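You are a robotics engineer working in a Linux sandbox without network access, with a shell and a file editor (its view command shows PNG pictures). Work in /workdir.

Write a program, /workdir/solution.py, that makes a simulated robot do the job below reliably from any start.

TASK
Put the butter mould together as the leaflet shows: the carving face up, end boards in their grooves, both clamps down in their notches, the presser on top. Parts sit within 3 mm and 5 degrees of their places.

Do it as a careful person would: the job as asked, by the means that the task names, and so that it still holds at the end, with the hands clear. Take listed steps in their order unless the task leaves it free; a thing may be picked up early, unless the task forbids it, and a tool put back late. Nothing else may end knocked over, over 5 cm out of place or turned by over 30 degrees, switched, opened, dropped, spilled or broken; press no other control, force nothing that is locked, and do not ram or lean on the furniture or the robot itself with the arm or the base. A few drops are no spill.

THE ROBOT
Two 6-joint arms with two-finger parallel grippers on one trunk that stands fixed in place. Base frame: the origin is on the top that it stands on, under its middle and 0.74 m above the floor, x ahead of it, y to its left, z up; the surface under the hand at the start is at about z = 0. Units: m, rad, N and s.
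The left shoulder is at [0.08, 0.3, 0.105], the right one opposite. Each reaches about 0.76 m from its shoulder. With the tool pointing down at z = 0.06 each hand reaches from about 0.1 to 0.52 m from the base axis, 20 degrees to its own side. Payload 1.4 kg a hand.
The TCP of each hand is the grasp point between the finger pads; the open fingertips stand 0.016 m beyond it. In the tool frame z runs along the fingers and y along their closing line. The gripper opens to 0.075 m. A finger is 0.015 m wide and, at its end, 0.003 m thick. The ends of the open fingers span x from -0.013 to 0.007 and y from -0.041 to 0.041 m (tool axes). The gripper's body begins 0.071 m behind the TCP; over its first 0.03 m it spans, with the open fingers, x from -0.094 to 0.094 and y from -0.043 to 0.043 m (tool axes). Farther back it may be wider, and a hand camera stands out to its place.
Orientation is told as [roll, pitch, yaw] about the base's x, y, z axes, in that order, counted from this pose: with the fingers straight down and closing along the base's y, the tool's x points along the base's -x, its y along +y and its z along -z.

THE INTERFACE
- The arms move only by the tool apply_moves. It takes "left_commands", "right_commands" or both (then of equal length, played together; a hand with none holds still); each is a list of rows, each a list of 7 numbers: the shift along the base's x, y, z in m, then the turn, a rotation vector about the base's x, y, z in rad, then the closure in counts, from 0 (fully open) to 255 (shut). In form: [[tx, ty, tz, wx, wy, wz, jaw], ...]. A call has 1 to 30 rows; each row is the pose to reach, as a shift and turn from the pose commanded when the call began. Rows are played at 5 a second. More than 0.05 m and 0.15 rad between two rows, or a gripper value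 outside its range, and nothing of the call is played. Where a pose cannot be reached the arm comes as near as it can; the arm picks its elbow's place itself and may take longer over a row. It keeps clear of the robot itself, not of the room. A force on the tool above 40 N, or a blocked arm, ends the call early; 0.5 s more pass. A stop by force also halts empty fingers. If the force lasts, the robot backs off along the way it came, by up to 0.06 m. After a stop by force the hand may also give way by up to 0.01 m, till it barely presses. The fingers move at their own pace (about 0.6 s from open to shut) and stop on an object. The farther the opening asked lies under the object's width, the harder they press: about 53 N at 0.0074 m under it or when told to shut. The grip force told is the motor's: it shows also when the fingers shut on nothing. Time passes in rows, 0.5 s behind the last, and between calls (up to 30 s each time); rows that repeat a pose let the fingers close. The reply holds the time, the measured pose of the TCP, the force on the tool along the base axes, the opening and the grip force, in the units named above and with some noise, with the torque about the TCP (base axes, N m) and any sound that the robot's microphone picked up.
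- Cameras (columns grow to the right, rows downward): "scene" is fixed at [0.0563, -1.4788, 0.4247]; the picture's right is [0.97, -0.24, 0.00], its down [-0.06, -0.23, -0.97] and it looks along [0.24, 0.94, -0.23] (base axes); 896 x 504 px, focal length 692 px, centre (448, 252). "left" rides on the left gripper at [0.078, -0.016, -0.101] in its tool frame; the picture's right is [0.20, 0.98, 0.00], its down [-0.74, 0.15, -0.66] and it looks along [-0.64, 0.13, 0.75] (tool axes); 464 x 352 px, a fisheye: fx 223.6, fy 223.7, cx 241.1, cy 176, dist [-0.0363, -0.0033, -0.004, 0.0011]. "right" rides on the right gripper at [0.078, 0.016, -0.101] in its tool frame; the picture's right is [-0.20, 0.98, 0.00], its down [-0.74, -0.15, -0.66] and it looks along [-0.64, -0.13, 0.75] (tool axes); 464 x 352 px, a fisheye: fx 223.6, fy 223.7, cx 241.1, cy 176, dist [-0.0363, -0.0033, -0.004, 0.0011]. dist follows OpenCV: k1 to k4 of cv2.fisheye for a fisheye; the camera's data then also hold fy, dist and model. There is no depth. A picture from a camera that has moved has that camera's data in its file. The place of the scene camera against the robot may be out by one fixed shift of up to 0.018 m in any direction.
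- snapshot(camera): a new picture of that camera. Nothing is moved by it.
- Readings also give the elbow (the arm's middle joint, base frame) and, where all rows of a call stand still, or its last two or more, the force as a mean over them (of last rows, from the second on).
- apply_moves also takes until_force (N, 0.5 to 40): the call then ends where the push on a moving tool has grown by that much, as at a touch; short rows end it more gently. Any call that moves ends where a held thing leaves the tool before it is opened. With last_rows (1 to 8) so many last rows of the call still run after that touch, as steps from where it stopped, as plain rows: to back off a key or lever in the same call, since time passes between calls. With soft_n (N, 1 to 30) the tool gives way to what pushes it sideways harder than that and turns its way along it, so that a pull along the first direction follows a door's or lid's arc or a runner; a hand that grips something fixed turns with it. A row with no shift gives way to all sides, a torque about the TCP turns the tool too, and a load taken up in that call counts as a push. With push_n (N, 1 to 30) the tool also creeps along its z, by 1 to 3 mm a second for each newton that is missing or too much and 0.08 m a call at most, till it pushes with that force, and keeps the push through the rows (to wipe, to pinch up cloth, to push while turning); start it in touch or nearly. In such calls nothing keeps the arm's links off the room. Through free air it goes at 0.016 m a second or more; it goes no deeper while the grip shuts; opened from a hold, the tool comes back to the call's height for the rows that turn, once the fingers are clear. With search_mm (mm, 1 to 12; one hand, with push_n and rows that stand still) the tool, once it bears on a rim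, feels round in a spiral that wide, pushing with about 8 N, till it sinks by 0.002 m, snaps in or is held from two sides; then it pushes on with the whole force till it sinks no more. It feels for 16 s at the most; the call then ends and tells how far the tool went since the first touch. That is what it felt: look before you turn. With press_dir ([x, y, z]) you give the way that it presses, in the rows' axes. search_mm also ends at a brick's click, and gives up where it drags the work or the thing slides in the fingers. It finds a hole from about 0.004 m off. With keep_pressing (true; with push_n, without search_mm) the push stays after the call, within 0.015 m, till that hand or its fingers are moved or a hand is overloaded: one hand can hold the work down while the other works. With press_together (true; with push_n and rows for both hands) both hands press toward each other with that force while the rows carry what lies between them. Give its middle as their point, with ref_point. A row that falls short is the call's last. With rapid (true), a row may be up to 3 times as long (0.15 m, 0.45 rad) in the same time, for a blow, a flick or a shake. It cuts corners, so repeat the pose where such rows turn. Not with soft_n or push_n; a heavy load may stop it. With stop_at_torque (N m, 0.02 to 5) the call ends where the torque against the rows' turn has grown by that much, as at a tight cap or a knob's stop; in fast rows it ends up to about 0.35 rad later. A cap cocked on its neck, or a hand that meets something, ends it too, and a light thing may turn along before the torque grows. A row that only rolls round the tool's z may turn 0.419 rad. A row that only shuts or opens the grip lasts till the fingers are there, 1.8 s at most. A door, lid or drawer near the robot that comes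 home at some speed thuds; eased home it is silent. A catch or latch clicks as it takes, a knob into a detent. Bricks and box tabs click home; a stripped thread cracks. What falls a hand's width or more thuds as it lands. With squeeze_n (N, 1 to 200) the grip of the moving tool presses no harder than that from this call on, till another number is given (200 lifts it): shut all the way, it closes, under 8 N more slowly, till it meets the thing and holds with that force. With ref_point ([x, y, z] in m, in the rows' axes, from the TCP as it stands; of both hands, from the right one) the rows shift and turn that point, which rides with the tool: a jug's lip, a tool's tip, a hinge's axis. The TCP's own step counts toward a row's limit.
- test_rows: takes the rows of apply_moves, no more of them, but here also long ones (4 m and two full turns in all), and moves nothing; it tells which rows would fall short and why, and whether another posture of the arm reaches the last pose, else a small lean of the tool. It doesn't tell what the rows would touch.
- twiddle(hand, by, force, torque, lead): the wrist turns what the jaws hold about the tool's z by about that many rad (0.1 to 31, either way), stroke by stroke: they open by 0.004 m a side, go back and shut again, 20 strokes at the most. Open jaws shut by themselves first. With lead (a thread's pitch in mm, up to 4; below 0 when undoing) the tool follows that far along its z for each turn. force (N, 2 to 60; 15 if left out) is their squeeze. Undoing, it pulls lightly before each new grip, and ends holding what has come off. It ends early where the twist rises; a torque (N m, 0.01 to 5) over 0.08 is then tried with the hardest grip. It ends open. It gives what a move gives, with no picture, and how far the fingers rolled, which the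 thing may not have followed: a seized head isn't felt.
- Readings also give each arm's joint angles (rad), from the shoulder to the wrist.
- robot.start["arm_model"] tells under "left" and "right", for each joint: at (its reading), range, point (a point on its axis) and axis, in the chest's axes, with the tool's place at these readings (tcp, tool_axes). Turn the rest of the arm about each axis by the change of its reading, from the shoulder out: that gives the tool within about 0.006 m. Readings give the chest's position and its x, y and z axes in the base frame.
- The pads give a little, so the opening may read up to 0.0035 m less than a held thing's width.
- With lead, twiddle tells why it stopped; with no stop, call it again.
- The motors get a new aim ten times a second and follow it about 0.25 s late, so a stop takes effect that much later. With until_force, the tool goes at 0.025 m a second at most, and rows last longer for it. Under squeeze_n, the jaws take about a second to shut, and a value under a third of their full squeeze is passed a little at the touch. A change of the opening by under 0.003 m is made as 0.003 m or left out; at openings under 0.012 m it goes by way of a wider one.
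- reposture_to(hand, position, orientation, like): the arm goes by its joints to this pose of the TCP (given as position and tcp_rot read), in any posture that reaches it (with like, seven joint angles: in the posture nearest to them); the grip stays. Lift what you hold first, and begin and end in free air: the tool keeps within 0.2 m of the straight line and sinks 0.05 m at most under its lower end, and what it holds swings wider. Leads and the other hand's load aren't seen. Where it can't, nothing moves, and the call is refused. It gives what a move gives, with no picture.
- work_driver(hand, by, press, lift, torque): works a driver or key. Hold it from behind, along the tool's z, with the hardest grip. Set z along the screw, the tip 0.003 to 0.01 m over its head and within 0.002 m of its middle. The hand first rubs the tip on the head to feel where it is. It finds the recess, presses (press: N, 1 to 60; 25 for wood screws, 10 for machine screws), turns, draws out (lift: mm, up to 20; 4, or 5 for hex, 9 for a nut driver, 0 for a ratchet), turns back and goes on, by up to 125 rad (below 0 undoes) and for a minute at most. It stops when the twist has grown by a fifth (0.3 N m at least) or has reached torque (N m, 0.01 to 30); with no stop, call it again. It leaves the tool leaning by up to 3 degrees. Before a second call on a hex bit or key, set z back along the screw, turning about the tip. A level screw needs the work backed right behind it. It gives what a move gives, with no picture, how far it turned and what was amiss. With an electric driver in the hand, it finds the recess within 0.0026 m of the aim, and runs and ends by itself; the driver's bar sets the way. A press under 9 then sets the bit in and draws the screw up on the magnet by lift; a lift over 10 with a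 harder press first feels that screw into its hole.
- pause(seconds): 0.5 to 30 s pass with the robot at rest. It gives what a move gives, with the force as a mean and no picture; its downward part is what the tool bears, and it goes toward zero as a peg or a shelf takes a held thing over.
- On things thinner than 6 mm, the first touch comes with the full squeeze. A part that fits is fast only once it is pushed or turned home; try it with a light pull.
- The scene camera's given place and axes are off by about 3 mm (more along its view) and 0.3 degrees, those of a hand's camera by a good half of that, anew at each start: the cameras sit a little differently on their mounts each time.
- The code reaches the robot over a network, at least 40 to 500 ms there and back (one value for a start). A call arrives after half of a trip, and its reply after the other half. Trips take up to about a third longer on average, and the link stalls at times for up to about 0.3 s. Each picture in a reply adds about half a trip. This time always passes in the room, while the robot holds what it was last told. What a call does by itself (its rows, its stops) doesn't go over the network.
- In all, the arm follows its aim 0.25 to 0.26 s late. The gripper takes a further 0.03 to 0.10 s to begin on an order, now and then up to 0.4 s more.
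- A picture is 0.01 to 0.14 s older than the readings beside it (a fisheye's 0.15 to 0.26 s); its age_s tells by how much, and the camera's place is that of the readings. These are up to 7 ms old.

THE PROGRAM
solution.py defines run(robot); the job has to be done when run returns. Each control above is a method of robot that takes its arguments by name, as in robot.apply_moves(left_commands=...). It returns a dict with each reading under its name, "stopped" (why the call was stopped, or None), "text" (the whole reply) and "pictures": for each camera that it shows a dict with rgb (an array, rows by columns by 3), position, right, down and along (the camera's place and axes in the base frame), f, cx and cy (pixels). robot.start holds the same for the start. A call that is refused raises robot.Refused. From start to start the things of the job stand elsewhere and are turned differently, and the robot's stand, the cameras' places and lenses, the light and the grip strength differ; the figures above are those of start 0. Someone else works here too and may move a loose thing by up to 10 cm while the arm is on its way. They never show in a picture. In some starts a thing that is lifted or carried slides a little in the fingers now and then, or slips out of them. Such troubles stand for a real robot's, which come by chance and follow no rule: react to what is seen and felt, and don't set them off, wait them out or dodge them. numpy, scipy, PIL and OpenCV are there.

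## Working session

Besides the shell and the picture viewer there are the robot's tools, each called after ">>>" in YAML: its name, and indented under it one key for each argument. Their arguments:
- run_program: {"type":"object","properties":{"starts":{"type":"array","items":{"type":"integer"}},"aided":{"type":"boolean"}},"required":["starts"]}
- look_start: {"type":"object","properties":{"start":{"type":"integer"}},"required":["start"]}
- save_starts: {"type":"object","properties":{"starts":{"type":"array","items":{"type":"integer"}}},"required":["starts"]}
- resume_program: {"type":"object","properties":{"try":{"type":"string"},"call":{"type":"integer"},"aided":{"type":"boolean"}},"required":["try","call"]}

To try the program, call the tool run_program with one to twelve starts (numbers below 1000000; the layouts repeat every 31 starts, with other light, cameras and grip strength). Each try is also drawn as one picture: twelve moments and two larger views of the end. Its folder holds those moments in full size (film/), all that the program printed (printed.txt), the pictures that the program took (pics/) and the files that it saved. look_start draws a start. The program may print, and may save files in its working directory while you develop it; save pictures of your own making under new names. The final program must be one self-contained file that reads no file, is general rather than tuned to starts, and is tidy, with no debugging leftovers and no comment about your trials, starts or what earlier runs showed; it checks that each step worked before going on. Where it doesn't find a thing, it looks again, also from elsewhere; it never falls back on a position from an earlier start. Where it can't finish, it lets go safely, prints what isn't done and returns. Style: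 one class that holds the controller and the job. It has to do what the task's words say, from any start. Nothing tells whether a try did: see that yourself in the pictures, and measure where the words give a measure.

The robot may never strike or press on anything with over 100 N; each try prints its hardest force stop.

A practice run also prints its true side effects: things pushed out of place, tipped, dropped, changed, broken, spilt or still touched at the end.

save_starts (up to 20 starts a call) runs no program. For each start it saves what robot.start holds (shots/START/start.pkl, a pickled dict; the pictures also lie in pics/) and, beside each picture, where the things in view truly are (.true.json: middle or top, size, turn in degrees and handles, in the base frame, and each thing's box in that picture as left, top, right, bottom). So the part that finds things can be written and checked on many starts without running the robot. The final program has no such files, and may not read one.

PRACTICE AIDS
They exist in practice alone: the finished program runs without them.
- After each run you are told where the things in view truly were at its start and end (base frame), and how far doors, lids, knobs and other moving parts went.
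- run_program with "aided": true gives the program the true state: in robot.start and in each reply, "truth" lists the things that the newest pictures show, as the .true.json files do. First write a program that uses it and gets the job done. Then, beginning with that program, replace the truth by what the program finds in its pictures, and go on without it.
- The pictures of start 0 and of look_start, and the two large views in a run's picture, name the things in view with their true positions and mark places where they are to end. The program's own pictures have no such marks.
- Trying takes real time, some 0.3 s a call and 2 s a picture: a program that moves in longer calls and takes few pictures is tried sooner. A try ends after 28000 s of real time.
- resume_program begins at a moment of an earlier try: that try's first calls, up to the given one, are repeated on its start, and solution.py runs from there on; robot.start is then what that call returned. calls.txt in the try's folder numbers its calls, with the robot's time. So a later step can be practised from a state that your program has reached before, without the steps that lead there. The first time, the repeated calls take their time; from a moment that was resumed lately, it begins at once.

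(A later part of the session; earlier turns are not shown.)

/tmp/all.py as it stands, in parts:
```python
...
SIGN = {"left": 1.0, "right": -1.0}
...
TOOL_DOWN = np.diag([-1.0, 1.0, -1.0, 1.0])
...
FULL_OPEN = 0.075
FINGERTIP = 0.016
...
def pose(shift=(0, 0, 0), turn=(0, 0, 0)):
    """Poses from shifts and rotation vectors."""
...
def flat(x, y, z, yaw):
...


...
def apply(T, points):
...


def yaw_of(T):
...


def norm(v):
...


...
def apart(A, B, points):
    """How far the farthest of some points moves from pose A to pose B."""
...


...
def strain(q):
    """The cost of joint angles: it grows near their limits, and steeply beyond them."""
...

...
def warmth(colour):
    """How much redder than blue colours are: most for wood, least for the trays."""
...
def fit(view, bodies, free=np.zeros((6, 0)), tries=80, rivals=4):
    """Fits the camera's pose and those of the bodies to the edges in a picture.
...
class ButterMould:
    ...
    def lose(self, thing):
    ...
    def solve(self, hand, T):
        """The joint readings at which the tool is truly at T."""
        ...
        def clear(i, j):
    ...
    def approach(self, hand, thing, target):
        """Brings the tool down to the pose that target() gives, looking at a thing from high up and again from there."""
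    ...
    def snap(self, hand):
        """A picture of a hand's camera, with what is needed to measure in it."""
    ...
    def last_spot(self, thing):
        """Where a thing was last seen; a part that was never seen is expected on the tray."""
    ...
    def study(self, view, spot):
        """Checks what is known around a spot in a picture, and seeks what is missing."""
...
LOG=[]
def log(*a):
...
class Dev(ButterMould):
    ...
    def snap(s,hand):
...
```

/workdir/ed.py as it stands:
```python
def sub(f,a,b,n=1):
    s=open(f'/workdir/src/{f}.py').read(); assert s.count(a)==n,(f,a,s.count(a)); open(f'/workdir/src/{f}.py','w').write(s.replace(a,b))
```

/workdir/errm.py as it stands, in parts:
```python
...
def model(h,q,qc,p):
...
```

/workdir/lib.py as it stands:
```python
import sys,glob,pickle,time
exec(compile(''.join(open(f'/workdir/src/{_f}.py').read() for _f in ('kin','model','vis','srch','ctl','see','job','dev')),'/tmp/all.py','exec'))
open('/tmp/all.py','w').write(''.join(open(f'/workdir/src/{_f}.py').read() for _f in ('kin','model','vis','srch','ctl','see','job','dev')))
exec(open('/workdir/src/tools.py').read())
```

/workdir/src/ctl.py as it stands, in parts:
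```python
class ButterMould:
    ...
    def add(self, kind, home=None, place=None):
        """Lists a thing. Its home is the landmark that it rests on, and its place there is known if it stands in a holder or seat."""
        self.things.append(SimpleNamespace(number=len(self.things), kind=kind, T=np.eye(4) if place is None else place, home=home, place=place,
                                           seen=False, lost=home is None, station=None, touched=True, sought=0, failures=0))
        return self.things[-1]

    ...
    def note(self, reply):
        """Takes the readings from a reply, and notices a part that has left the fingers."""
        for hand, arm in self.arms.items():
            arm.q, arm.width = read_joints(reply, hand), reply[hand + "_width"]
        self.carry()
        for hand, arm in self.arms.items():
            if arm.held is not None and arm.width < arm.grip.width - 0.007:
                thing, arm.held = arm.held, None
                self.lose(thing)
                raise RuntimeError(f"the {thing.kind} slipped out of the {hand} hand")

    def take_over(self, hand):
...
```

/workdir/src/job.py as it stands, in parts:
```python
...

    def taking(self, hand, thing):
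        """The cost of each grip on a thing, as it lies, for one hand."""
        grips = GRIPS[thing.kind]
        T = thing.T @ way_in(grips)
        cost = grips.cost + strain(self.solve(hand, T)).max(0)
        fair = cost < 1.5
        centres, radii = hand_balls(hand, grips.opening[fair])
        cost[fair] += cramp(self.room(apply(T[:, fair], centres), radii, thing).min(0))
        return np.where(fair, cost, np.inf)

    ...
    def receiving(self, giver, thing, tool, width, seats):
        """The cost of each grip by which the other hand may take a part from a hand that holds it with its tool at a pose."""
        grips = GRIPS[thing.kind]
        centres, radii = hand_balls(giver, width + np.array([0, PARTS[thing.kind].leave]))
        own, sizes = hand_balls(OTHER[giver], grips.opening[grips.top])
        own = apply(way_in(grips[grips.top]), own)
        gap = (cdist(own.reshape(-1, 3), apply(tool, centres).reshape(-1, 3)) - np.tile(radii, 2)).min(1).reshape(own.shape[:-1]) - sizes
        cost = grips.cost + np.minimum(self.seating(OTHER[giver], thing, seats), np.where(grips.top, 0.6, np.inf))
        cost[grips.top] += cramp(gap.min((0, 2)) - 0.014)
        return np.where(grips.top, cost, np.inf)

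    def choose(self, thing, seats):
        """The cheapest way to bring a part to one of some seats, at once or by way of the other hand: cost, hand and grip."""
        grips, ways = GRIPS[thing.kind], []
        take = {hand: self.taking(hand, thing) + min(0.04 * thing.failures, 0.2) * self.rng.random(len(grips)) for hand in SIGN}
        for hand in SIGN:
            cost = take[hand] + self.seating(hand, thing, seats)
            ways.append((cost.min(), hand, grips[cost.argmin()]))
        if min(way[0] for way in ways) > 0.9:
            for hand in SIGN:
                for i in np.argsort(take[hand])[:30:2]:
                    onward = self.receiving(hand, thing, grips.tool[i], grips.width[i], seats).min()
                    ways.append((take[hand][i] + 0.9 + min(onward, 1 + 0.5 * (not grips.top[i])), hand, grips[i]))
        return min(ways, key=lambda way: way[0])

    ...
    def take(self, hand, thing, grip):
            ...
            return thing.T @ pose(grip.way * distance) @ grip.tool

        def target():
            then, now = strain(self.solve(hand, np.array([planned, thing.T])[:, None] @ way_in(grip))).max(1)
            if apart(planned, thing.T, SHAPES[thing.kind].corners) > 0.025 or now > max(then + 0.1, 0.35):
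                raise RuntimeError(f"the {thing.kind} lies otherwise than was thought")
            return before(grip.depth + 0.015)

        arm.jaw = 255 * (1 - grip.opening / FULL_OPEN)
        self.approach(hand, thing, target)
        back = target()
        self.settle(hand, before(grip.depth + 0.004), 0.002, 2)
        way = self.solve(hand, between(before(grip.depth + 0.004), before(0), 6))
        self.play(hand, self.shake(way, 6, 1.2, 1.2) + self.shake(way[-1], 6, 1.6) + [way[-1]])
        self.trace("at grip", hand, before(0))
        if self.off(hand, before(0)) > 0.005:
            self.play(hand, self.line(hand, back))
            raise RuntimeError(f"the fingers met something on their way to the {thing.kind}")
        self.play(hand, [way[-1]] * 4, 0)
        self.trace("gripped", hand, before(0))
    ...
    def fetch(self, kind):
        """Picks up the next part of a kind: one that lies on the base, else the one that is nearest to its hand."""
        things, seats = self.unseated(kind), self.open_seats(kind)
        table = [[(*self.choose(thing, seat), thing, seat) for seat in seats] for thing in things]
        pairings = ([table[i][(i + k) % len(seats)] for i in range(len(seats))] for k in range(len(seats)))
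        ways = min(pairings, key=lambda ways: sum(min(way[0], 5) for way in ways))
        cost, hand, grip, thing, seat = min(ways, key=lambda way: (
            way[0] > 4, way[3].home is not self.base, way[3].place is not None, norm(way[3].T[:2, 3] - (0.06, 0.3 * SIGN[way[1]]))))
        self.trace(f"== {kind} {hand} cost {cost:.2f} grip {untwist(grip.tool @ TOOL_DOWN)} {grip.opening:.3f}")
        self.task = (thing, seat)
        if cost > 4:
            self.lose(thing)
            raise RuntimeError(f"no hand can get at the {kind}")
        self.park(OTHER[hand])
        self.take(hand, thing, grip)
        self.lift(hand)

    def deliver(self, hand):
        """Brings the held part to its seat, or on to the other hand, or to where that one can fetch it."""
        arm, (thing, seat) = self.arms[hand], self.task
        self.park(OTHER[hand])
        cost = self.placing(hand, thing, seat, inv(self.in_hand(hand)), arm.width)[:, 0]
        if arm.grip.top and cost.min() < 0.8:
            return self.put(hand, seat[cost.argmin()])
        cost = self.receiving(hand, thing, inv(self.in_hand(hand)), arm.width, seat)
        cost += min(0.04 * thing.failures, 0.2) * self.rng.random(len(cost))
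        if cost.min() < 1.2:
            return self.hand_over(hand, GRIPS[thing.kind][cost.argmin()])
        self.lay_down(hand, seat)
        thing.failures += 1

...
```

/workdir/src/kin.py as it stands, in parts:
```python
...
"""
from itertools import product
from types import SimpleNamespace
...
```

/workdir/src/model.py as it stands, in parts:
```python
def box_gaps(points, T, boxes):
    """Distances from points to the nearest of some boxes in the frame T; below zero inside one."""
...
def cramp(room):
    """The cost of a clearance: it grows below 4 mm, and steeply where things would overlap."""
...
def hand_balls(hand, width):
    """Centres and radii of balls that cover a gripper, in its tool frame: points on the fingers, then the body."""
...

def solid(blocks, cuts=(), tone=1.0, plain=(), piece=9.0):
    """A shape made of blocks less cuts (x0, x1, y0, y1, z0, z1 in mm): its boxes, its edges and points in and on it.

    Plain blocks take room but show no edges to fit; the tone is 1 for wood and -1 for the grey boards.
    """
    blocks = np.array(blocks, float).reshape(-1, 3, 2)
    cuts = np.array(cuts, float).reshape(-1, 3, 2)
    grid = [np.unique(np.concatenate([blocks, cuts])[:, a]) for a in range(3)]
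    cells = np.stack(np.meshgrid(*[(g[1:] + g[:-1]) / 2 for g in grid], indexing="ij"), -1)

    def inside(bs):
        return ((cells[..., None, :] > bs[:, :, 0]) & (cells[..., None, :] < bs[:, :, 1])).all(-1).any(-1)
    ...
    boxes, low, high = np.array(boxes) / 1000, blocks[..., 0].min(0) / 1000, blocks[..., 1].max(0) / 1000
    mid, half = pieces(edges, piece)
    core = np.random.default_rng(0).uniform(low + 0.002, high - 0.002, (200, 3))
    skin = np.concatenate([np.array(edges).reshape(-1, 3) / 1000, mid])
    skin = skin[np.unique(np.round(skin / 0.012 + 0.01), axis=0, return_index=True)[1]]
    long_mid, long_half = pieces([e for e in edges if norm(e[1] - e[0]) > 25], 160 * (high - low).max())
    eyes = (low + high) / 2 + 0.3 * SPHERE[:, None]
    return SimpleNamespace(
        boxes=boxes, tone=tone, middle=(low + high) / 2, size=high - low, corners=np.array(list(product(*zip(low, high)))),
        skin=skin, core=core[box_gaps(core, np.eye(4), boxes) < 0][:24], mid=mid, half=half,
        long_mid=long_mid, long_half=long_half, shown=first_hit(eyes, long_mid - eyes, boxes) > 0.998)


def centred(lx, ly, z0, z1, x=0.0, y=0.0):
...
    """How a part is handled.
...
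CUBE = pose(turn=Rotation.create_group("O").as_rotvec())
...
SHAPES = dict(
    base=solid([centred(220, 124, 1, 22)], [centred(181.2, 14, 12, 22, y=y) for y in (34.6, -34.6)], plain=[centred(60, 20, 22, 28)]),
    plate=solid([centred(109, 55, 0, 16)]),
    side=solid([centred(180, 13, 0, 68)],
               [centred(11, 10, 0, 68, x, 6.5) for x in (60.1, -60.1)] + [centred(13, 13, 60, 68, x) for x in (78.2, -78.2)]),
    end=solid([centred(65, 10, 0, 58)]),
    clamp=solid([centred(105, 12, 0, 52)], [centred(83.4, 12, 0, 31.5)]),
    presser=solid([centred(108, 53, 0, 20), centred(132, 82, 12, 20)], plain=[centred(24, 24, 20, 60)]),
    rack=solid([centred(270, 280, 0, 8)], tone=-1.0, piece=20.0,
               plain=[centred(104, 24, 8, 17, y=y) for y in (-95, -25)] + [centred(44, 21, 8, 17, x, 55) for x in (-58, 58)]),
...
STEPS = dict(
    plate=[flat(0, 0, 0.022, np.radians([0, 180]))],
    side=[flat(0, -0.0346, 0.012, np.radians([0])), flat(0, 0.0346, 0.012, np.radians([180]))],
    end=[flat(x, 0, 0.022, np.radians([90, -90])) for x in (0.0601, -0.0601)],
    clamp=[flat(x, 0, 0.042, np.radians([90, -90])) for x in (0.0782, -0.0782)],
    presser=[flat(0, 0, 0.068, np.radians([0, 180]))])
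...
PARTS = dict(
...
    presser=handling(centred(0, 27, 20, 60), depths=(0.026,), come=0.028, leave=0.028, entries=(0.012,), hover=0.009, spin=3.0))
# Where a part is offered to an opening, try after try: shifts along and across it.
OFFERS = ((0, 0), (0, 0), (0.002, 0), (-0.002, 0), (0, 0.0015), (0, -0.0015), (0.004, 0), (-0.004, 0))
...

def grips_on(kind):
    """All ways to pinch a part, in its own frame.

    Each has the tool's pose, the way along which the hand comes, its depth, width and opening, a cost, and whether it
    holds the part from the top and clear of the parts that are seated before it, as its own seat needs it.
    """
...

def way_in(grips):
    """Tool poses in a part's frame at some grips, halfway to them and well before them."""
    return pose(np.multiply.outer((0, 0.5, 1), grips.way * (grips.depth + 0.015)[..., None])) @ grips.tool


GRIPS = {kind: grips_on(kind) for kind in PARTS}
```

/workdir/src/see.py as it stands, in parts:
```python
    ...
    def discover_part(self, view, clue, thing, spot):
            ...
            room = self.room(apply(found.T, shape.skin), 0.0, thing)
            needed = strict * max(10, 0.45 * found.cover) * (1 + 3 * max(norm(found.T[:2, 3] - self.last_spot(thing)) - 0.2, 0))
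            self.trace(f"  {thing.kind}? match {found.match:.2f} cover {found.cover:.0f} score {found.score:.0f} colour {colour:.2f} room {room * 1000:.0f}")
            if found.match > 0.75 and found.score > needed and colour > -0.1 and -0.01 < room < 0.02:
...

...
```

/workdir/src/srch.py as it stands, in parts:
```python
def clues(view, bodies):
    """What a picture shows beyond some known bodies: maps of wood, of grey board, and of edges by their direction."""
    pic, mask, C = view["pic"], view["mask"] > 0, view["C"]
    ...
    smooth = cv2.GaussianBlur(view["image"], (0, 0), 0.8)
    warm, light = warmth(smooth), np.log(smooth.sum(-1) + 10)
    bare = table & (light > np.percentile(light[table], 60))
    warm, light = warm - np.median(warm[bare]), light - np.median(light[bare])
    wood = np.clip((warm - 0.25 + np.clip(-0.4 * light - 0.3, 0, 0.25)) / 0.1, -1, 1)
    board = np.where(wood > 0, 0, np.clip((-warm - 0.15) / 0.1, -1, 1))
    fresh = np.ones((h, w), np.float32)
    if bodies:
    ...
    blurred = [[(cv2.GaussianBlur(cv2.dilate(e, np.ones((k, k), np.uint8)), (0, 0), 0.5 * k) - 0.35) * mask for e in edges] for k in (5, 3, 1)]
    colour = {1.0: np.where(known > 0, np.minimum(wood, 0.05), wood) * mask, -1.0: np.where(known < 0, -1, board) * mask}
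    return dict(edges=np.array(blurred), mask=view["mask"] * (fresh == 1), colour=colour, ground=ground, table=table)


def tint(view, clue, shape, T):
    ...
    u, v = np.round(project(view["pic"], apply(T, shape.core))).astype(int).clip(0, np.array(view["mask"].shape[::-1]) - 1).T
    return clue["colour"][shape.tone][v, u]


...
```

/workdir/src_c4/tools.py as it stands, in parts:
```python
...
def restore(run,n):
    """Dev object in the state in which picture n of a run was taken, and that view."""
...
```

View /workdir/v/a.png

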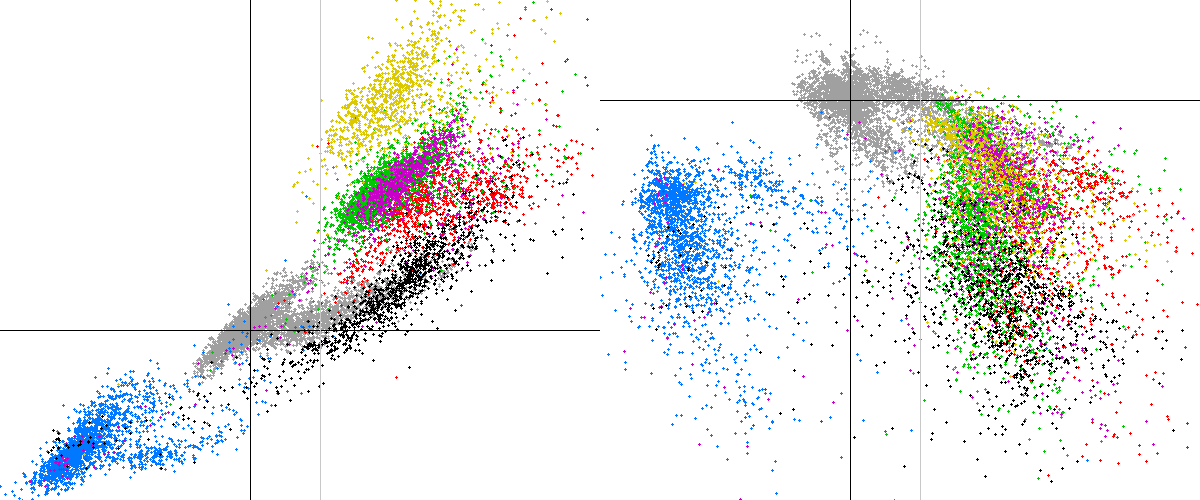

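```bash
cd /workdir && python3 - <<'E'
from ed import sub
s=open('src/model.py').read()
a=s.index('def grips_on'); b=s.index('def way_in'); c=s.index('GRIPS = {')
new='''def way_in(grips):
    """Tool poses in a part's frame at some grips, halfway to them and well before them."""
    return pose(np.multiply.outer((0, 0.5, 1), grips.way * (grips.depth + 0.015)[..., None])) @ grips.tool


def grips_on(kind):
    """All ways to pinch a part, in its own frame.

    Each has the tool's pose, the way along which the hand comes, its depth, width and opening, a cost, and whether it
    holds the part from the top and clear of the parts that are seated before it, as its own seat needs it.
    """
    part, shape = PARTS[kind], SHAPES[kind]
    box = np.reshape(part.pinch, (3, 2)) / 1000
    holds = [(pose(box.mean(1)) @ turn, np.diff(box)[:, 0] @ np.abs(turn[:3, :3]), turn[2, 2] > 0.9 and abs(turn[1, 1]) > 0.9) for turn in CUBE]
    if kind == "presser":
        holds += [(flat(0, 0, 0.04, yaw), KNOB, True) for yaw in np.radians(range(0, 360, 30))]
    found = []
    for frame, (length, width, height), top in holds:
        openings = np.unique(np.minimum(width + np.array([part.come, 0.008]), FULL_OPEN))
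        shifts, tilts = np.unique(np.arange(-2, 3) * 0.14 * length), np.radians(np.arange(-30, 41, 5))
        for shift, tilt, opening, wanted in product(shifts, tilts, openings[openings > width + 0.005], part.depths[:None if top else 1]):
            depth = min(wanted, height - 0.0015 - 0.008 * abs(tilt))
            tool = frame @ pose((shift, 0, height / 2 - depth), (0, -tilt, 0)) @ TOOL_DOWN @ pose((0, 0, -FINGERTIP))
            cost = 0.15 * abs(tilt) + 2.5 * abs(shift) + 20 * max(0.011 - opening + width, 0) + 6 * (part.depths[0] - wanted)
            found.append((tool, frame[:3, 2], depth, width, opening, cost, top))
    fields = [("tool", float, (4, 4)), ("way", float, 3)] + [(name, float) for name in ("depth", "width", "opening", "cost")] + [("top", bool)]
    grips = np.rec.array(found, dtype=fields)
    centres, radii = hand_balls("left", grips.opening)
    free = (box_gaps(apply(way_in(grips), centres), np.eye(4), shape.boxes) - 1.1 * radii).min((0, 2)) > 0.002
    pads = apply(grips.tool, np.multiply.outer(grips.width / 2 - 0.002, [(0, 1, 0), (0, -1, 0)]) + (0, 0, FINGERTIP - 0.004))
    grips = grips[free & (box_gaps(pads, np.eye(4), shape.boxes).max(1) < 0.002)]
    for earlier in takewhile(lambda other: kind in STEPS and other != kind, STEPS):
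        fingers = apply(STEPS[kind][0][0] @ grips.tool, hand_balls("left", grips.width)[0][:, radii == 0])
        gap = np.min([box_gaps(fingers, seat[0], SHAPES[earlier].boxes) for seat in STEPS[earlier]], (0, 2))
        grips.cost += grips.top * 20 * np.clip(0.004 - gap, 0, 0.003)
        grips.top &= gap > 0.001
    return grips


'''
open('src/model.py','w').write(s[:a]+new+s[c:])
sub('kin','from itertools import product','from itertools import product, takewhile')
sub('model','presser=handling(centred(0, 27, 20, 60),','presser=handling(centred(132, 82, 0, 20),')
sub('model','# Where a part is offered','''KNOB = (0, 0.027, 0.04)
# Where a part is offered''')
sub('model','def solid(blocks, cuts=(), tone=1.0,','def solid(blocks, cuts=(), colour="wood",')
sub('model','''    Plain blocks take room but show no edges to fit; the tone is 1 for wood and -1 for the grey boards.''','''    Plain blocks take room but show no edges to fit.''')
sub('model','boxes=boxes, tone=tone, middle','boxes=boxes, colour=colour, tone=-1.0 if colour == "grey" else 1.0, middle')
sub('model','tone=-1.0, piece','colour="grey", piece',2)
sub('model','[centred(83.4, 12, 0, 31.5)])','[centred(83.4, 12, 0, 31.5)], colour="dark")')
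sub('srch','clue["colour"][shape.tone]','clue["colour"][shape.colour]',3)
sub('srch','''    warm, light = warmth(smooth), np.log(smooth.sum(-1) + 10)
    bare = table & (light > np.percentile(light[table], 60))
    warm, light = warm - np.median(warm[bare]), light - np.median(light[bare])
    wood = np.clip((warm - 0.25 + np.clip(-0.4 * light - 0.3, 0, 0.25)) / 0.1, -1, 1)
    board = np.where(wood > 0, 0, np.clip((-warm - 0.15) / 0.1, -1, 1))
''','''    warm, red, light = warmth(smooth), warmth(smooth[..., [0, 1, 1]]), np.log(smooth.sum(-1) + 10)
    bare = table & (light > np.percentile(light[table], 60))
    warm, red, light = (shade - np.median(shade[bare]) for shade in (warm, red, light))
    wood = np.clip((warm - 0.25 + np.clip(-0.4 * light - 0.3, 0, 0.25)) / 0.1, -1, 1)
    dark = np.clip(np.min([(red - 0.05) / 0.04, (1.75 * red - 0.75 * warm - 0.04) / 0.04, (-light - 0.25) / 0.15], 0), -1, 1)
    grey = np.where(np.maximum(wood, dark) > 0, 0, np.clip((-warm - 0.15) / 0.1, -1, 1))
''')
sub('srch','''    colour = {1.0: np.where(known > 0, np.minimum(wood, 0.05), wood) * mask, -1.0: np.where(known < 0, -1, board) * mask}
''','''    most = np.where(known > 0, 0.05, 1)
    colour = dict(wood=np.minimum(wood, most) * mask, dark=np.minimum(dark, most) * mask, grey=np.where(known < 0, -1, grey) * mask)
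''')
sub('srch','maps of wood, of grey board, and','maps of the parts\' and boards\' colours, and')
sub('see','''            needed = strict * max(10, 0.45 * found.cover) * (1 + 3 * max(norm(found.T[:2, 3] - self.last_spot(thing)) - 0.2, 0))
''','''            doubt = 3 * max(norm(found.T[:2, 3] - self.last_spot(thing)) - 0.2, 0) + 0.4 * (colour < 0.15)
            needed = (strict + doubt) * max(10, 0.45 * found.cover)
''')
sub('ctl','''                thing, arm.held = arm.held, None
                self.lose(thing)
''','''                thing, arm.held = arm.held, None
                thing.T = flat(*thing.T[:2, 3], 0, yaw_of(thing.T))
                self.lose(thing)
''')
sub('ctl','sought=0, failures=0))','sought=0, failures=0, tried=[]))')
sub('job','''        cost = grips.cost + strain(self.solve(hand, T)).max(0)
        fair = cost < 1.5
        centres, radii = hand_balls(hand, grips.opening[fair])
        cost[fair] += cramp(''','''        cost = self.gripping(thing) + strain(self.solve(hand, T)).max(0)
        fair = cost < 1.5
        centres, radii = hand_balls(hand, grips.opening[fair])
        cost[fair] += 3 * cramp(''')
sub('job','''    def taking(self''','''    def gripping(self, thing):
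        """The cost of each grip on a thing in itself; grips like those that have come to nothing cost more."""
        grips = GRIPS[thing.kind]
        return grips.cost + sum(0.15 * np.exp(-(apart(grips.tool, tool, 0.03 * np.eye(3)) / 0.02) ** 2) for tool in thing.tried)

    def taking(self''')
sub('job','''        cost = grips.cost + np.minimum(self.seating''','''        cost = self.gripping(thing) + np.minimum(self.seating''')
sub('job','''self.taking(hand, thing) + min(0.04 * thing.failures, 0.2) * self.rng.random(len(grips)) for''','''self.taking(hand, thing) for''')
sub('job','''        cost += min(0.04 * thing.failures, 0.2) * self.rng.random(len(cost))
''','')
sub('job','''        arm.jaw = 255 * (1 - grip.opening / FULL_OPEN)
        self.approach(hand, thing, target)
''','''        arm.jaw = 255 * (1 - grip.opening / FULL_OPEN)
        self.approach(hand, thing, target)
        thing.tried.append(grip.tool)
''')
sub('job','''        """Picks up the next part of a kind: one that lies on the base, else the one that is nearest to its hand."""
''','''        """Picks up the next part of a kind: rather one that lies in the way, is easy to take and is near its hand."""
''')
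sub('job','''        cost, hand, grip, thing, seat = min(ways, key=lambda way: (
            way[0] > 4, way[3].home is not self.base, way[3].place is not None, norm(way[3].T[:2, 3] - (0.06, 0.3 * SIGN[way[1]]))))
''','''        ranks = [cost + 0.3 * t.failures - 2 * (t.home is self.base) - (t.place is None) + 3 * norm(t.T[:2, 3] - (0.06, 0.3 * SIGN[hand]))
                 for cost, hand, _, t, _ in ways]
        cost, hand, grip, thing, seat = ways[np.argmin(ranks)]
''')
E
cat > /tmp/t.py <<'E'
exec(open('/workdir/lib.py').read())
for k,g in GRIPS.items(): print(k,len(g),g.top.sum(),np.unique(g.width.round(4)))
for run,n in (('015_start73',64),('015_start73',68),('015_start73',70),('015_start73',71),('015_start78',66)):
    s,v=restore(run,n); LOG.clear()
    for t in s.things: t.tried=[]; t.sought=0
    s.study(s.snap(v['hand']),s.lookouts[-1][3:]); print(run,n,'\n'.join(l for l in LOG if 'fit' not in l))
E
python3 /tmp/t.py
```

```text
base 128 120 [0.06]
plate 2400 300 [0.02 0.06]
side 1108 276 [0.01 0.07]
end 3900 192 [0.01 0.06 0.07]
clamp 1676 160 [0.01 0.02]
presser 1256 240 [0.02 0.03]
015_start73 64   clamp? match 0.71 cover 32 score 9 colour 0.72 room -15 @ 1
  clamp? match 0.66 cover 33 score 8 colour 0.75 room -14 @ 1
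  clamp? match 0.60 cover 19 score 2 colour 0.75 room -1 @ 1
  clamp? match 0.52 cover 13 score -0 colour 0.76 room 8 @ 1
  clamp? match 0.27 cover 22 score -7 colour -0.69 room 50 @ 1
no clamp [ 206.03 -125.11  132.78    0.61   -0.25   50.9 ] @ 1
015_start73 68   clamp? match 0.90 cover 28 score 14 colour 0.28 room -15 @ 1
  clamp? match 0.94 cover 15 score 6 colour -0.19 room -7 @ 1
  clamp? match 0.85 cover 14 score 2 colour 0.50 room 34 @ 1
  clamp? match 0.93 cover 9 score 2 colour -0.36 room -6 @ 1
  clamp? match 0.23 cover 16 score -6 colour -0.61 room 50 @ 1
no clamp [ 206.03 -125.11  132.78    0.61   -0.25   50.9 ] @ 1
015_start73 70   clamp? match 0.83 cover 20 score 11 colour 0.62 room 1 @ 1
FOUND clamp [ 101.51 -195.05   41.16  -91.5    73.57 -119.44] @ 1
015_start73 71   clamp? match 0.99 cover 25 score 22 colour 0.99 room -13 @ 1
  clamp? match 0.98 cover 25 score 22 colour 0.98 room -10 @ 1
FOUND clamp [  98.58 -209.3     5.11   78.98   46.05   51.71] @ 1
015_start78 66   clamp? match 0.97 cover 34 score 26 colour 1.00 room 3 @ 1
FOUND clamp [ 285.09 -397.11   24.52   91.43  -34.94  -32.32] @ 1
```

```bash
cd /workdir && ls && wc -l src/* && cat mk.sh && cat ed.py
```

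```text
brief.py
calib.py
ed.py
errm.py
fake.py
lib.py
mk.sh
old
old2
pics
pics.py
plantest.py
reach.py
runs
shots
show.py
solution.py
src
src_c4
start0
t1.py
t2.py
t3.py
t4.py
t5.py
t6.py
t7.py
v
vp.py
   314 src/ctl.py
    60 src/dev.py
    32 src/exp1.py
    16 src/exp2.py
    34 src/exp3.py
    39 src/exp4.py
    44 src/exp5.py
     8 src/exp6.py
     7 src/exp7.py
    20 src/exp8.py
   370 src/job.py
   146 src/kin.py
     8 src/main.py
   207 src/model.py
   264 src/see.py
    99 src/srch.py
    39 src/tools.py
   200 src/vis.py
  1907 total
#!/bin/bash
cd /workdir; f=""; for n in "$@"; do f="$f src/$n.py"; done; cat $f > solution.py; python3 -c "import ast;ast.parse(open('solution.py').read())"
def sub(f,a,b,n=1):
    s=open(f'/workdir/src/{f}.py').read(); assert s.count(a)==n,(f,a,s.count(a)); open(f'/workdir/src/{f}.py','w').write(s.replace(a,b))
```

```bash
cd /workdir && cat src/kin.py src/model.py
```

```text
"""Puts the butter mould together: print plate, sides, end boards, clamps, presser.

The hand cameras find every part by fitting its edges, and the same fits calibrate the soft arms.
Lengths are in metres and angles in radians unless said otherwise; poses are 4 x 4 matrices.
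"""
from itertools import product, takewhile
from types import SimpleNamespace

import cv2
import numpy as np
from scipy.spatial.distance import cdist
from scipy.spatial.transform import Rotation

SIGN = {"left": 1.0, "right": -1.0}
OTHER = {"left": "right", "right": "left"}
JOINT_LOW = np.array([-2.58, -1.535, 0.035, -1.535, 0.035, -2.059])
JOINT_HIGH = np.array([2.58, 2.059, 3.054, 1.535, 3.106, 2.059])
FRICTION = np.radians([0.2, 0.65, 0.5, 0.38, 0.22, 0.33])
TOOL_DOWN = np.diag([-1.0, 1.0, -1.0, 1.0])
TRAVEL_HEIGHT = 0.11
FULL_OPEN = 0.075
FINGERTIP = 0.016
PATIENCE = 10
# Spread of an arm's errors: foot (shift, turn), joint zeros, sag under gravity, camera mount (shift, turn).
ARM_ERRORS = np.r_[[0.012] * 3, [0.02] * 3, [0.045] * 6, [0.008] * 4, [0.0018] * 3, [0.005] * 3]


def pose(shift=(0, 0, 0), turn=(0, 0, 0)):
    """Poses from shifts and rotation vectors."""
    shift, turn = np.broadcast_arrays(np.asarray(shift, float), np.asarray(turn, float))
    T = np.zeros(shift.shape[:-1] + (4, 4))
    T[..., :3, :3] = Rotation.from_rotvec(turn.reshape(-1, 3).copy()).as_matrix().reshape(turn.shape + (3,))
    T[..., :3, 3], T[..., 3, 3] = shift, 1
    return T


def twist(t):
    return pose(t[..., :3], t[..., 3:])


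def untwist(T):
    turn = Rotation.from_matrix(T[..., :3, :3].reshape(-1, 3, 3)).as_rotvec().reshape(T.shape[:-2] + (3,))
    return np.concatenate([T[..., :3, 3], turn], -1)


def flat(x, y, z, yaw):
    return pose(np.stack(np.broadcast_arrays(x, y, z), -1), np.multiply.outer(yaw, (0, 0, 1)))


def raised(T, height):
    return pose(np.multiply.outer(height, (0, 0, 1))) @ T


def inv(T):
    return np.linalg.inv(T)


def apply(T, points):
    return np.asarray(points) @ T[..., :3, :3].swapaxes(-1, -2) + T[..., None, :3, 3]


def yaw_of(T):
    return np.arctan2(T[1, 0], T[0, 0])


def norm(v):
    return np.linalg.norm(v, axis=-1)


def between(A, B, count):
    """Poses on the straight way from A (left out) to B."""
    t = np.arange(1, count + 1)[:, None] / count
    T = pose(turn=t * untwist(B @ inv(A))[3:]) @ A
    T[:, :3, 3] = A[:3, 3] * (1 - t) + B[:3, 3] * t
    return T


def apart(A, B, points):
    """How far the farthest of some points moves from pose A to pose B."""
    return norm(apply(A, points) - apply(B, points)).max(-1)


def forward(hand, q):
    """The frames of the six joints (turn, shoulder, elbow, pitch, swing, roll) and, last, of the tool."""
    links = ((0.06, 0.3 * SIGN[hand], 0.105), (0.02, 0, 0), (0, 0, 0.264), (-0.06, 0, 0.245), (0, 0, 0.074), (0, 0, 0))
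    axes = np.array([(0, 0, 1), (0, 1, 0), (0, 1, 0), (0, 1, 0), (-1, 0, 0), (0, 0, 1)])
    steps = pose(links, (q - (0, 0, 0, 0, np.pi / 2, 0))[..., None] * axes)
    frames = [steps[..., 0, :, :]]
    for k in range(1, 6):
        frames.append(frames[-1] @ steps[..., k, :, :])
    return frames + [frames[-1] @ pose((0.044, 0, 0.1663))]


def joints(hand, T):
    """Joint angles for tool poses; out of reach, the elbow is straight."""
    x, z = T[..., :3, 0], T[..., :3, 2]
    w = T[..., :3, 3] - 0.044 * x - 0.1663 * z - (0.06, 0.3 * SIGN[hand], 0.105)
    turn = np.arctan2(w[..., 1], w[..., 0])
    c, s = np.cos(turn), np.sin(turn)
    swing = np.arcsin(np.clip(z[..., 1] * c - z[..., 0] * s, -1, 1))
    phi = np.arctan2(z[..., 0] * c + z[..., 1] * s, z[..., 2]) % (2 * np.pi)
    r = np.hypot(w[..., 0], w[..., 1]) - 0.02 - 0.074 * np.sin(phi)
    h = w[..., 2] - 0.074 * np.cos(phi)
    upper, fore = 0.264, np.hypot(0.06, 0.245)
    bend = np.arccos(np.clip((r * r + h * h - upper ** 2 - fore ** 2) / (2 * upper * fore), -1, 1))
    shoulder = np.arctan2(r, h) - np.arctan2(fore * np.sin(bend), upper + fore * np.cos(bend))
    elbow = bend + np.arctan2(0.06, 0.245)
    x0 = np.stack([c * np.cos(phi), s * np.cos(phi), -np.sin(phi)], -1)
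    roll = np.arctan2((np.cross(x0, x) * z).sum(-1), (x0 * x).sum(-1))
    return np.stack([turn, shoulder, elbow, phi - shoulder - elbow, np.pi / 2 + swing, roll], -1)


def margin(q):
    """How far joint angles stay from their limits and from a stretched arm."""
    return np.minimum(np.minimum(q - JOINT_LOW, JOINT_HIGH - q).min(-1), (q[..., 2] - 0.5) * 0.5)


def strain(q):
    """The cost of joint angles: it grows near their limits, and steeply beyond them."""
    return np.maximum(0.25 - margin(q), 0) + 10 * np.maximum(0.03 - margin(q), 0)


def skew(q, errors):
    """What the joints of an arm with these errors truly add to their readings q."""
    upper = 0.264 * np.sin(q[..., 1])
    fore = 0.252 * np.sin(q[..., 1] + q[..., 2] - 0.24)
    phi = q[..., 1:4].sum(-1)
    wrist = np.sin(phi) * (0.074 + 0.05 * np.sin(q[..., 4]))
    loads = (27 * upper + 16 * fore + 11 * wrist, 16 * fore + 11 * wrist, 11 * wrist, 0.55 * np.cos(q[..., 4]) * np.cos(phi))
    sag = np.stack(loads, -1) * errors[..., 12:16]
    return errors[..., 6:12] + np.pad(sag, [(0, 0)] * (sag.ndim - 1) + [(1, 1)])


def footing(hand, errors):
    """How an arm with these errors is displaced as a whole."""
    foot = pose((0.06, 0.3 * SIGN[hand], 0))
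    return foot @ twist(errors[..., :6]) @ inv(foot)


def read_joints(reply, hand):
    """The joint angles in a reply, averaged with those that its tool pose implies."""
    T = pose(reply[hand + "_position"], Rotation.from_euler("xyz", reply[hand + "_tcp_rot"]).as_rotvec()) @ TOOL_DOWN
    s = SIGN[hand]
    q = np.array(reply[hand + "_joint angles"])[[0, 1, 3, 4, 5, 6]] * (-s, 1, 1, 1, s, -s) + (0, 0, 0, 0, np.pi / 2 * (1 - s), 0)
    implied = joints(hand, T)
    return (q + implied) / 2 if np.abs(q - implied).max() < 0.01 else q


def box_gaps(points, T, boxes):
    """Distances from points to the nearest of some boxes in the frame T; below zero inside one."""
    out = np.abs(apply(inv(T), points)[..., None, :] - boxes.mean(-1)) - (boxes[..., 1] - boxes[..., 0]) / 2
    return (norm(np.maximum(out, 0)) + np.minimum(out.max(-1), 0)).min(-1)


def first_hit(origins, directions, boxes):
    """How far rays go till they meet one of some boxes."""
    directions = np.where(np.abs(directions) < 1e-9, 1e-9, directions)
    ends = (boxes - origins[..., None, :, None]) / directions[..., None, :, None]
    enter = np.minimum(ends[..., 0], ends[..., 1]).max(-1)
    leave = np.maximum(ends[..., 0], ends[..., 1]).min(-1)
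    return np.where((enter < leave) & (enter > 0), enter, np.inf).min(-1)


def cramp(room):
    """The cost of a clearance: it grows below 4 mm, and steeply where things would overlap."""
    return 10 * np.maximum(0.004 - room, 0) + 200 * np.maximum(-0.002 - room, 0)


def hand_balls(hand, width):
    """Centres and radii of balls that cover a gripper, in its tool frame: points on the fingers, then the body."""
    ribs = (((6, 0, 16), (6, 0, -65)), ((6, 3, 16), (6, 27, -65)), ((-9, 1.5, 16), (-55, 3, -42)), ((-2, 3, 16), (-25, 14, -55)))
    finger = np.concatenate([np.linspace((*a, 0), (*b, 0), 8) for a, b in ribs])
    body = [(x, y, -92, 26) for x in (-68, -20) for y in (-22, 22)]
    body += [(30, 0, -100, 25), (72, -16 * SIGN[hand], -108, 30), (-44, 0, -130, 48), (-44, 0, -180, 48)]
    balls = np.concatenate([finger, finger * (1, -1, 1, 1), body]) / 1000
    opens = np.repeat([(0, 0.5, 0), (0, -0.5, 0), (0, 0, 0)], (len(finger), len(finger), len(body)), 0)
    return balls[:, :3] + np.multiply.outer(width, opens), balls[:, 3]


def pieces(edges, size):
    """The middles and half spans (m) of pieces of about a size into which edges (mm) are cut."""
    mid, half = [], []
    for p, q in edges:
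        length = norm(q - p)
        n = max(1, round(length / size))
        for i in range(n):
            mid.append(p + (q - p) * (i + 0.5) / n)
            half.append((q - p) / length * max(length / n / 2 - 1.2, 0.6))
    return np.array(mid) / 1000, np.array(half) / 1000


def solid(blocks, cuts=(), colour="wood", plain=(), piece=9.0):
    """A shape made of blocks less cuts (x0, x1, y0, y1, z0, z1 in mm): its boxes, its edges and points in and on it.

    Plain blocks take room but show no edges to fit.
    """
    blocks = np.array(blocks, float).reshape(-1, 3, 2)
    cuts = np.array(cuts, float).reshape(-1, 3, 2)
    grid = [np.unique(np.concatenate([blocks, cuts])[:, a]) for a in range(3)]
    cells = np.stack(np.meshgrid(*[(g[1:] + g[:-1]) / 2 for g in grid], indexing="ij"), -1)

    def inside(bs):
        return ((cells[..., None, :] > bs[:, :, 0]) & (cells[..., None, :] < bs[:, :, 1])).all(-1).any(-1)

    full = inside(blocks) & ~inside(cuts)
    boxes, left = list(np.array(plain, float).reshape(-1, 3, 2)), full.copy()
    while left.any():
        span = [[i, i + 1] for i in np.argwhere(left)[0]]
        for a, (end, step) in product(range(3), ((1, 1), (0, -1))):
            while 0 <= span[a][end] + step <= full.shape[a]:
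                span[a][end] += step
                if not full[tuple(slice(*s) for s in span)].all():
                    span[a][end] -= step
                    break
        left[tuple(slice(*s) for s in span)] = False
        boxes.append(np.array([grid[a][span[a]] for a in range(3)]))
    edges = []
    for a in range(3):
        b, c = [k for k in range(3) if k != a]
        f = np.pad(full, 1).transpose(a, b, c).astype(int)
        sharp = (f[:, 1:, 1:] + f[:, :-1, 1:] + f[:, 1:, :-1] + f[:, :-1, :-1]) % 2
        for j, k in np.argwhere(sharp.any(0)):
            for i0, i1 in np.flatnonzero(np.diff(sharp[:, j, k])).reshape(-1, 2):
                e = np.zeros((2, 3))
                e[:, a], e[:, b], e[:, c] = grid[a][[i0, i1]], grid[b][j], grid[c][k]
                edges.append(e)
    boxes, low, high = np.array(boxes) / 1000, blocks[..., 0].min(0) / 1000, blocks[..., 1].max(0) / 1000
    mid, half = pieces(edges, piece)
    core = np.random.default_rng(0).uniform(low + 0.002, high - 0.002, (200, 3))
    skin = np.concatenate([np.array(edges).reshape(-1, 3) / 1000, mid])
    skin = skin[np.unique(np.round(skin / 0.012 + 0.01), axis=0, return_index=True)[1]]
    long_mid, long_half = pieces([e for e in edges if norm(e[1] - e[0]) > 25], 160 * (high - low).max())
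    eyes = (low + high) / 2 + 0.3 * SPHERE[:, None]
    return SimpleNamespace(
        boxes=boxes, colour=colour, tone=-1.0 if colour == "grey" else 1.0, middle=(low + high) / 2, size=high - low, corners=np.array(list(product(*zip(low, high)))),
        skin=skin, core=core[box_gaps(core, np.eye(4), boxes) < 0][:24], mid=mid, half=half,
        long_mid=long_mid, long_half=long_half, shown=first_hit(eyes, long_mid - eyes, boxes) > 0.998)


def centred(lx, ly, z0, z1, x=0.0, y=0.0):
    return (x - lx / 2, x + lx / 2, y - ly / 2, y + ly / 2, z0, z1)


def handling(pinch, depths, come, leave, entries=(), hover=0.004, aside=0.0, spin=0.0):
    """How a part is handled.

    The fingertips go to one of the depths on the block that is pinched (mm); they come and leave that much wider than it.
    The entries are the heights over its seat at which it has to find an opening. It comes down aside of its seat by
    so much, and is lined up at the hover height over each entry. A round knob may spin (degrees) between the pads.
    """
    return SimpleNamespace(pinch=pinch, depths=depths, come=come, leave=leave, entries=entries, hover=hover, aside=aside, spin=spin)


HALF_TURN = flat(0, 0, 0, np.pi)
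CUBE = pose(turn=Rotation.create_group("O").as_rotvec())
SPHERE = Rotation.create_group("I").apply((0.28, 0.16, 0.947))
SHAPES = dict(
    base=solid([centred(220, 124, 1, 22)], [centred(181.2, 14, 12, 22, y=y) for y in (34.6, -34.6)], plain=[centred(60, 20, 22, 28)]),
    plate=solid([centred(109, 55, 0, 16)]),
    side=solid([centred(180, 13, 0, 68)],
               [centred(11, 10, 0, 68, x, 6.5) for x in (60.1, -60.1)] + [centred(13, 13, 60, 68, x) for x in (78.2, -78.2)]),
    end=solid([centred(65, 10, 0, 58)]),
    clamp=solid([centred(105, 12, 0, 52)], [centred(83.4, 12, 0, 31.5)], colour="dark"),
    presser=solid([centred(108, 53, 0, 20), centred(132, 82, 12, 20)], plain=[centred(24, 24, 20, 60)]),
    rack=solid([centred(270, 280, 0, 8)], colour="grey", piece=20.0,
               plain=[centred(104, 24, 8, 17, y=y) for y in (-95, -25)] + [centred(44, 21, 8, 17, x, 55) for x in (-58, 58)]),
    tray=solid([centred(270, 280, 0, 8)], colour="grey", piece=20.0, plain=[centred(14, 23, 8, 15, x, -100) for x in (-113, -19, 19, 113)]))

# The things that lie flat on the table and serve to calibrate the arms, each with the parts that stand in its holders.
LANDMARKS = dict(
    rack=[("side", flat(0, y, 0.008, np.pi)) for y in (-0.095, -0.025)] + [("end", flat(x, 0.055, 0.008, 0)) for x in (0.058, -0.058)],
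    tray=[("clamp", flat(x, -0.1, 0.008, 0)) for x in (0.066, -0.066)],
    base=[])
# The leaflet's steps: each part and its seats in the base's frame, each seat with the ways round that the part may sit.
STEPS = dict(
    plate=[flat(0, 0, 0.022, np.radians([0, 180]))],
    side=[flat(0, -0.0346, 0.012, np.radians([0])), flat(0, 0.0346, 0.012, np.radians([180]))],
    end=[flat(x, 0, 0.022, np.radians([90, -90])) for x in (0.0601, -0.0601)],
    clamp=[flat(x, 0, 0.042, np.radians([90, -90])) for x in (0.0782, -0.0782)],
    presser=[flat(0, 0, 0.068, np.radians([0, 180]))])
# A part has to be in its seat once this later one is.
LOCKS = dict(plate="end", side="clamp", end="presser")
PARTS = dict(
    base=handling(centred(60, 55.2, 12, 22), depths=(0.008,), come=0.011, leave=0.010),
    plate=handling(centred(109, 55, 0, 16), depths=(0.030,), come=0.014, leave=0.014, entries=(0.007,)),
    side=handling(centred(180, 13, 0, 68), depths=(0.036,), come=0.023, leave=0.017, entries=(0.010,), aside=0.005),
    end=handling(centred(65, 10, 0, 58), depths=(0.034, 0.026), come=0.024, leave=0.018, entries=(0.058,)),
    clamp=handling(centred(105, 12, 30.5, 52), depths=(0.020,), come=0.022, leave=0.007, entries=(0.038, 0.008)),
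    presser=handling(centred(132, 82, 0, 20), depths=(0.026,), come=0.028, leave=0.028, entries=(0.012,), hover=0.009, spin=3.0))
KNOB = (0, 0.027, 0.04)
# Where a part is offered to an opening, try after try: shifts along and across it.
OFFERS = ((0, 0), (0, 0), (0.002, 0), (-0.002, 0), (0, 0.0015), (0, -0.0015), (0.004, 0), (-0.004, 0))

# Boxes to keep clear of: the robot's trunk and its arms' feet; in the tray's frame, the leaflet behind it and
# the cloth at its side; and, as long as the tray is not found, the far half of the table.
FIXTURES = np.array([(-100, 55, -60, 60, 0, 600), (10, 110, 250, 350, 0, 150), (10, 110, -350, -250, 0, 150)]).reshape(-1, 3, 2) / 1000
BESIDE_TRAY = np.array([(-150, 300, 148 + 25 * k, 400, 0, 45 * (k + 1)) for k in range(6)]
                       + [(165 + 25 * k, 400, -190, 80, 0, 42 * (k + 1)) for k in range(3)]).reshape(-1, 3, 2) / 1000
FAR_HALF = np.array([(430 + 25 * k, 1000, -1000, 1000, 0, 45 * (k + 1)) for k in range(6)]).reshape(-1, 3, 2) / 1000
# The places that the cameras look at, one after the other, to cover the table within reach.
OUTLOOKS = ((0.33, 0.22), (0.33, -0.44), (0.28, -0.13), (0.35, 0.55))

# How far a thing may be from where it is believed to be: one-sigma shifts, and turns in degrees, in its own frame
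# or, if it is held, in the tool's.
LOOSE = ((0.005, 0.005, 0.004), (3, 3, 3))
FLAT = ((0.004, 0.004, 0), (0, 0, 2))
IN_HOLDER = ((0.0015, 0.0005, 0.0002), (1, 0.2, 0.5))
IN_SEAT = ((0.0005, 0.0005, 0.0003), (0.8, 0.2, 0.3))
AT_REST = ((0.001, 0.001, 0.001), (1, 1, 0.5))
IN_HAND = ((0.0007, 0.0012, 0.0007), (0.5, 0.5, 0.5))
SLID = ((0.004, 0.001, 0.007), (0.5, 4, 0.5))


def way_in(grips):
    """Tool poses in a part's frame at some grips, halfway to them and well before them."""
    return pose(np.multiply.outer((0, 0.5, 1), grips.way * (grips.depth + 0.015)[..., None])) @ grips.tool


def grips_on(kind):
    """All ways to pinch a part, in its own frame.

    Each has the tool's pose, the way along which the hand comes, its depth, width and opening, a cost, and whether it
    holds the part from the top and clear of the parts that are seated before it, as its own seat needs it.
    """
    part, shape = PARTS[kind], SHAPES[kind]
    box = np.reshape(part.pinch, (3, 2)) / 1000
    holds = [(pose(box.mean(1)) @ turn, np.diff(box)[:, 0] @ np.abs(turn[:3, :3]), turn[2, 2] > 0.9 and abs(turn[1, 1]) > 0.9) for turn in CUBE]
    if kind == "presser":
        holds += [(flat(0, 0, 0.04, yaw), KNOB, True) for yaw in np.radians(range(0, 360, 30))]
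    found = []
    for frame, (length, width, height), top in holds:
        openings = np.unique(np.minimum(width + np.array([part.come, 0.008]), FULL_OPEN))
        shifts, tilts = np.unique(np.arange(-2, 3) * 0.14 * length), np.radians(np.arange(-30, 41, 5))
        for shift, tilt, opening, wanted in product(shifts, tilts, openings[openings > width + 0.005], part.depths[:None if top else 1]):
            depth = min(wanted, height - 0.0015 - 0.008 * abs(tilt))
            tool = frame @ pose((shift, 0, height / 2 - depth), (0, -tilt, 0)) @ TOOL_DOWN @ pose((0, 0, -FINGERTIP))
            cost = 0.15 * abs(tilt) + 2.5 * abs(shift) + 20 * max(0.011 - opening + width, 0) + 6 * (part.depths[0] - wanted)
            found.append((tool, frame[:3, 2], depth, width, opening, cost, top))
    fields = [("tool", float, (4, 4)), ("way", float, 3)] + [(name, float) for name in ("depth", "width", "opening", "cost")] + [("top", bool)]
    grips = np.rec.array(found, dtype=fields)
    centres, radii = hand_balls("left", grips.opening)
    free = (box_gaps(apply(way_in(grips), centres), np.eye(4), shape.boxes) - 1.1 * radii).min((0, 2)) > 0.002
    pads = apply(grips.tool, np.multiply.outer(grips.width / 2 - 0.002, [(0, 1, 0), (0, -1, 0)]) + (0, 0, FINGERTIP - 0.004))
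    grips = grips[free & (box_gaps(pads, np.eye(4), shape.boxes).max(1) < 0.002)]
    for earlier in takewhile(lambda other: kind in STEPS and other != kind, STEPS):
        fingers = apply(STEPS[kind][0][0] @ grips.tool, hand_balls("left", grips.width)[0][:, radii == 0])
        gap = np.min([box_gaps(fingers, seat[0], SHAPES[earlier].boxes) for seat in STEPS[earlier]], (0, 2))
        grips.cost += grips.top * 20 * np.clip(0.004 - gap, 0, 0.003)
        grips.top &= gap > 0.001
    return grips


GRIPS = {kind: grips_on(kind) for kind in PARTS}
```

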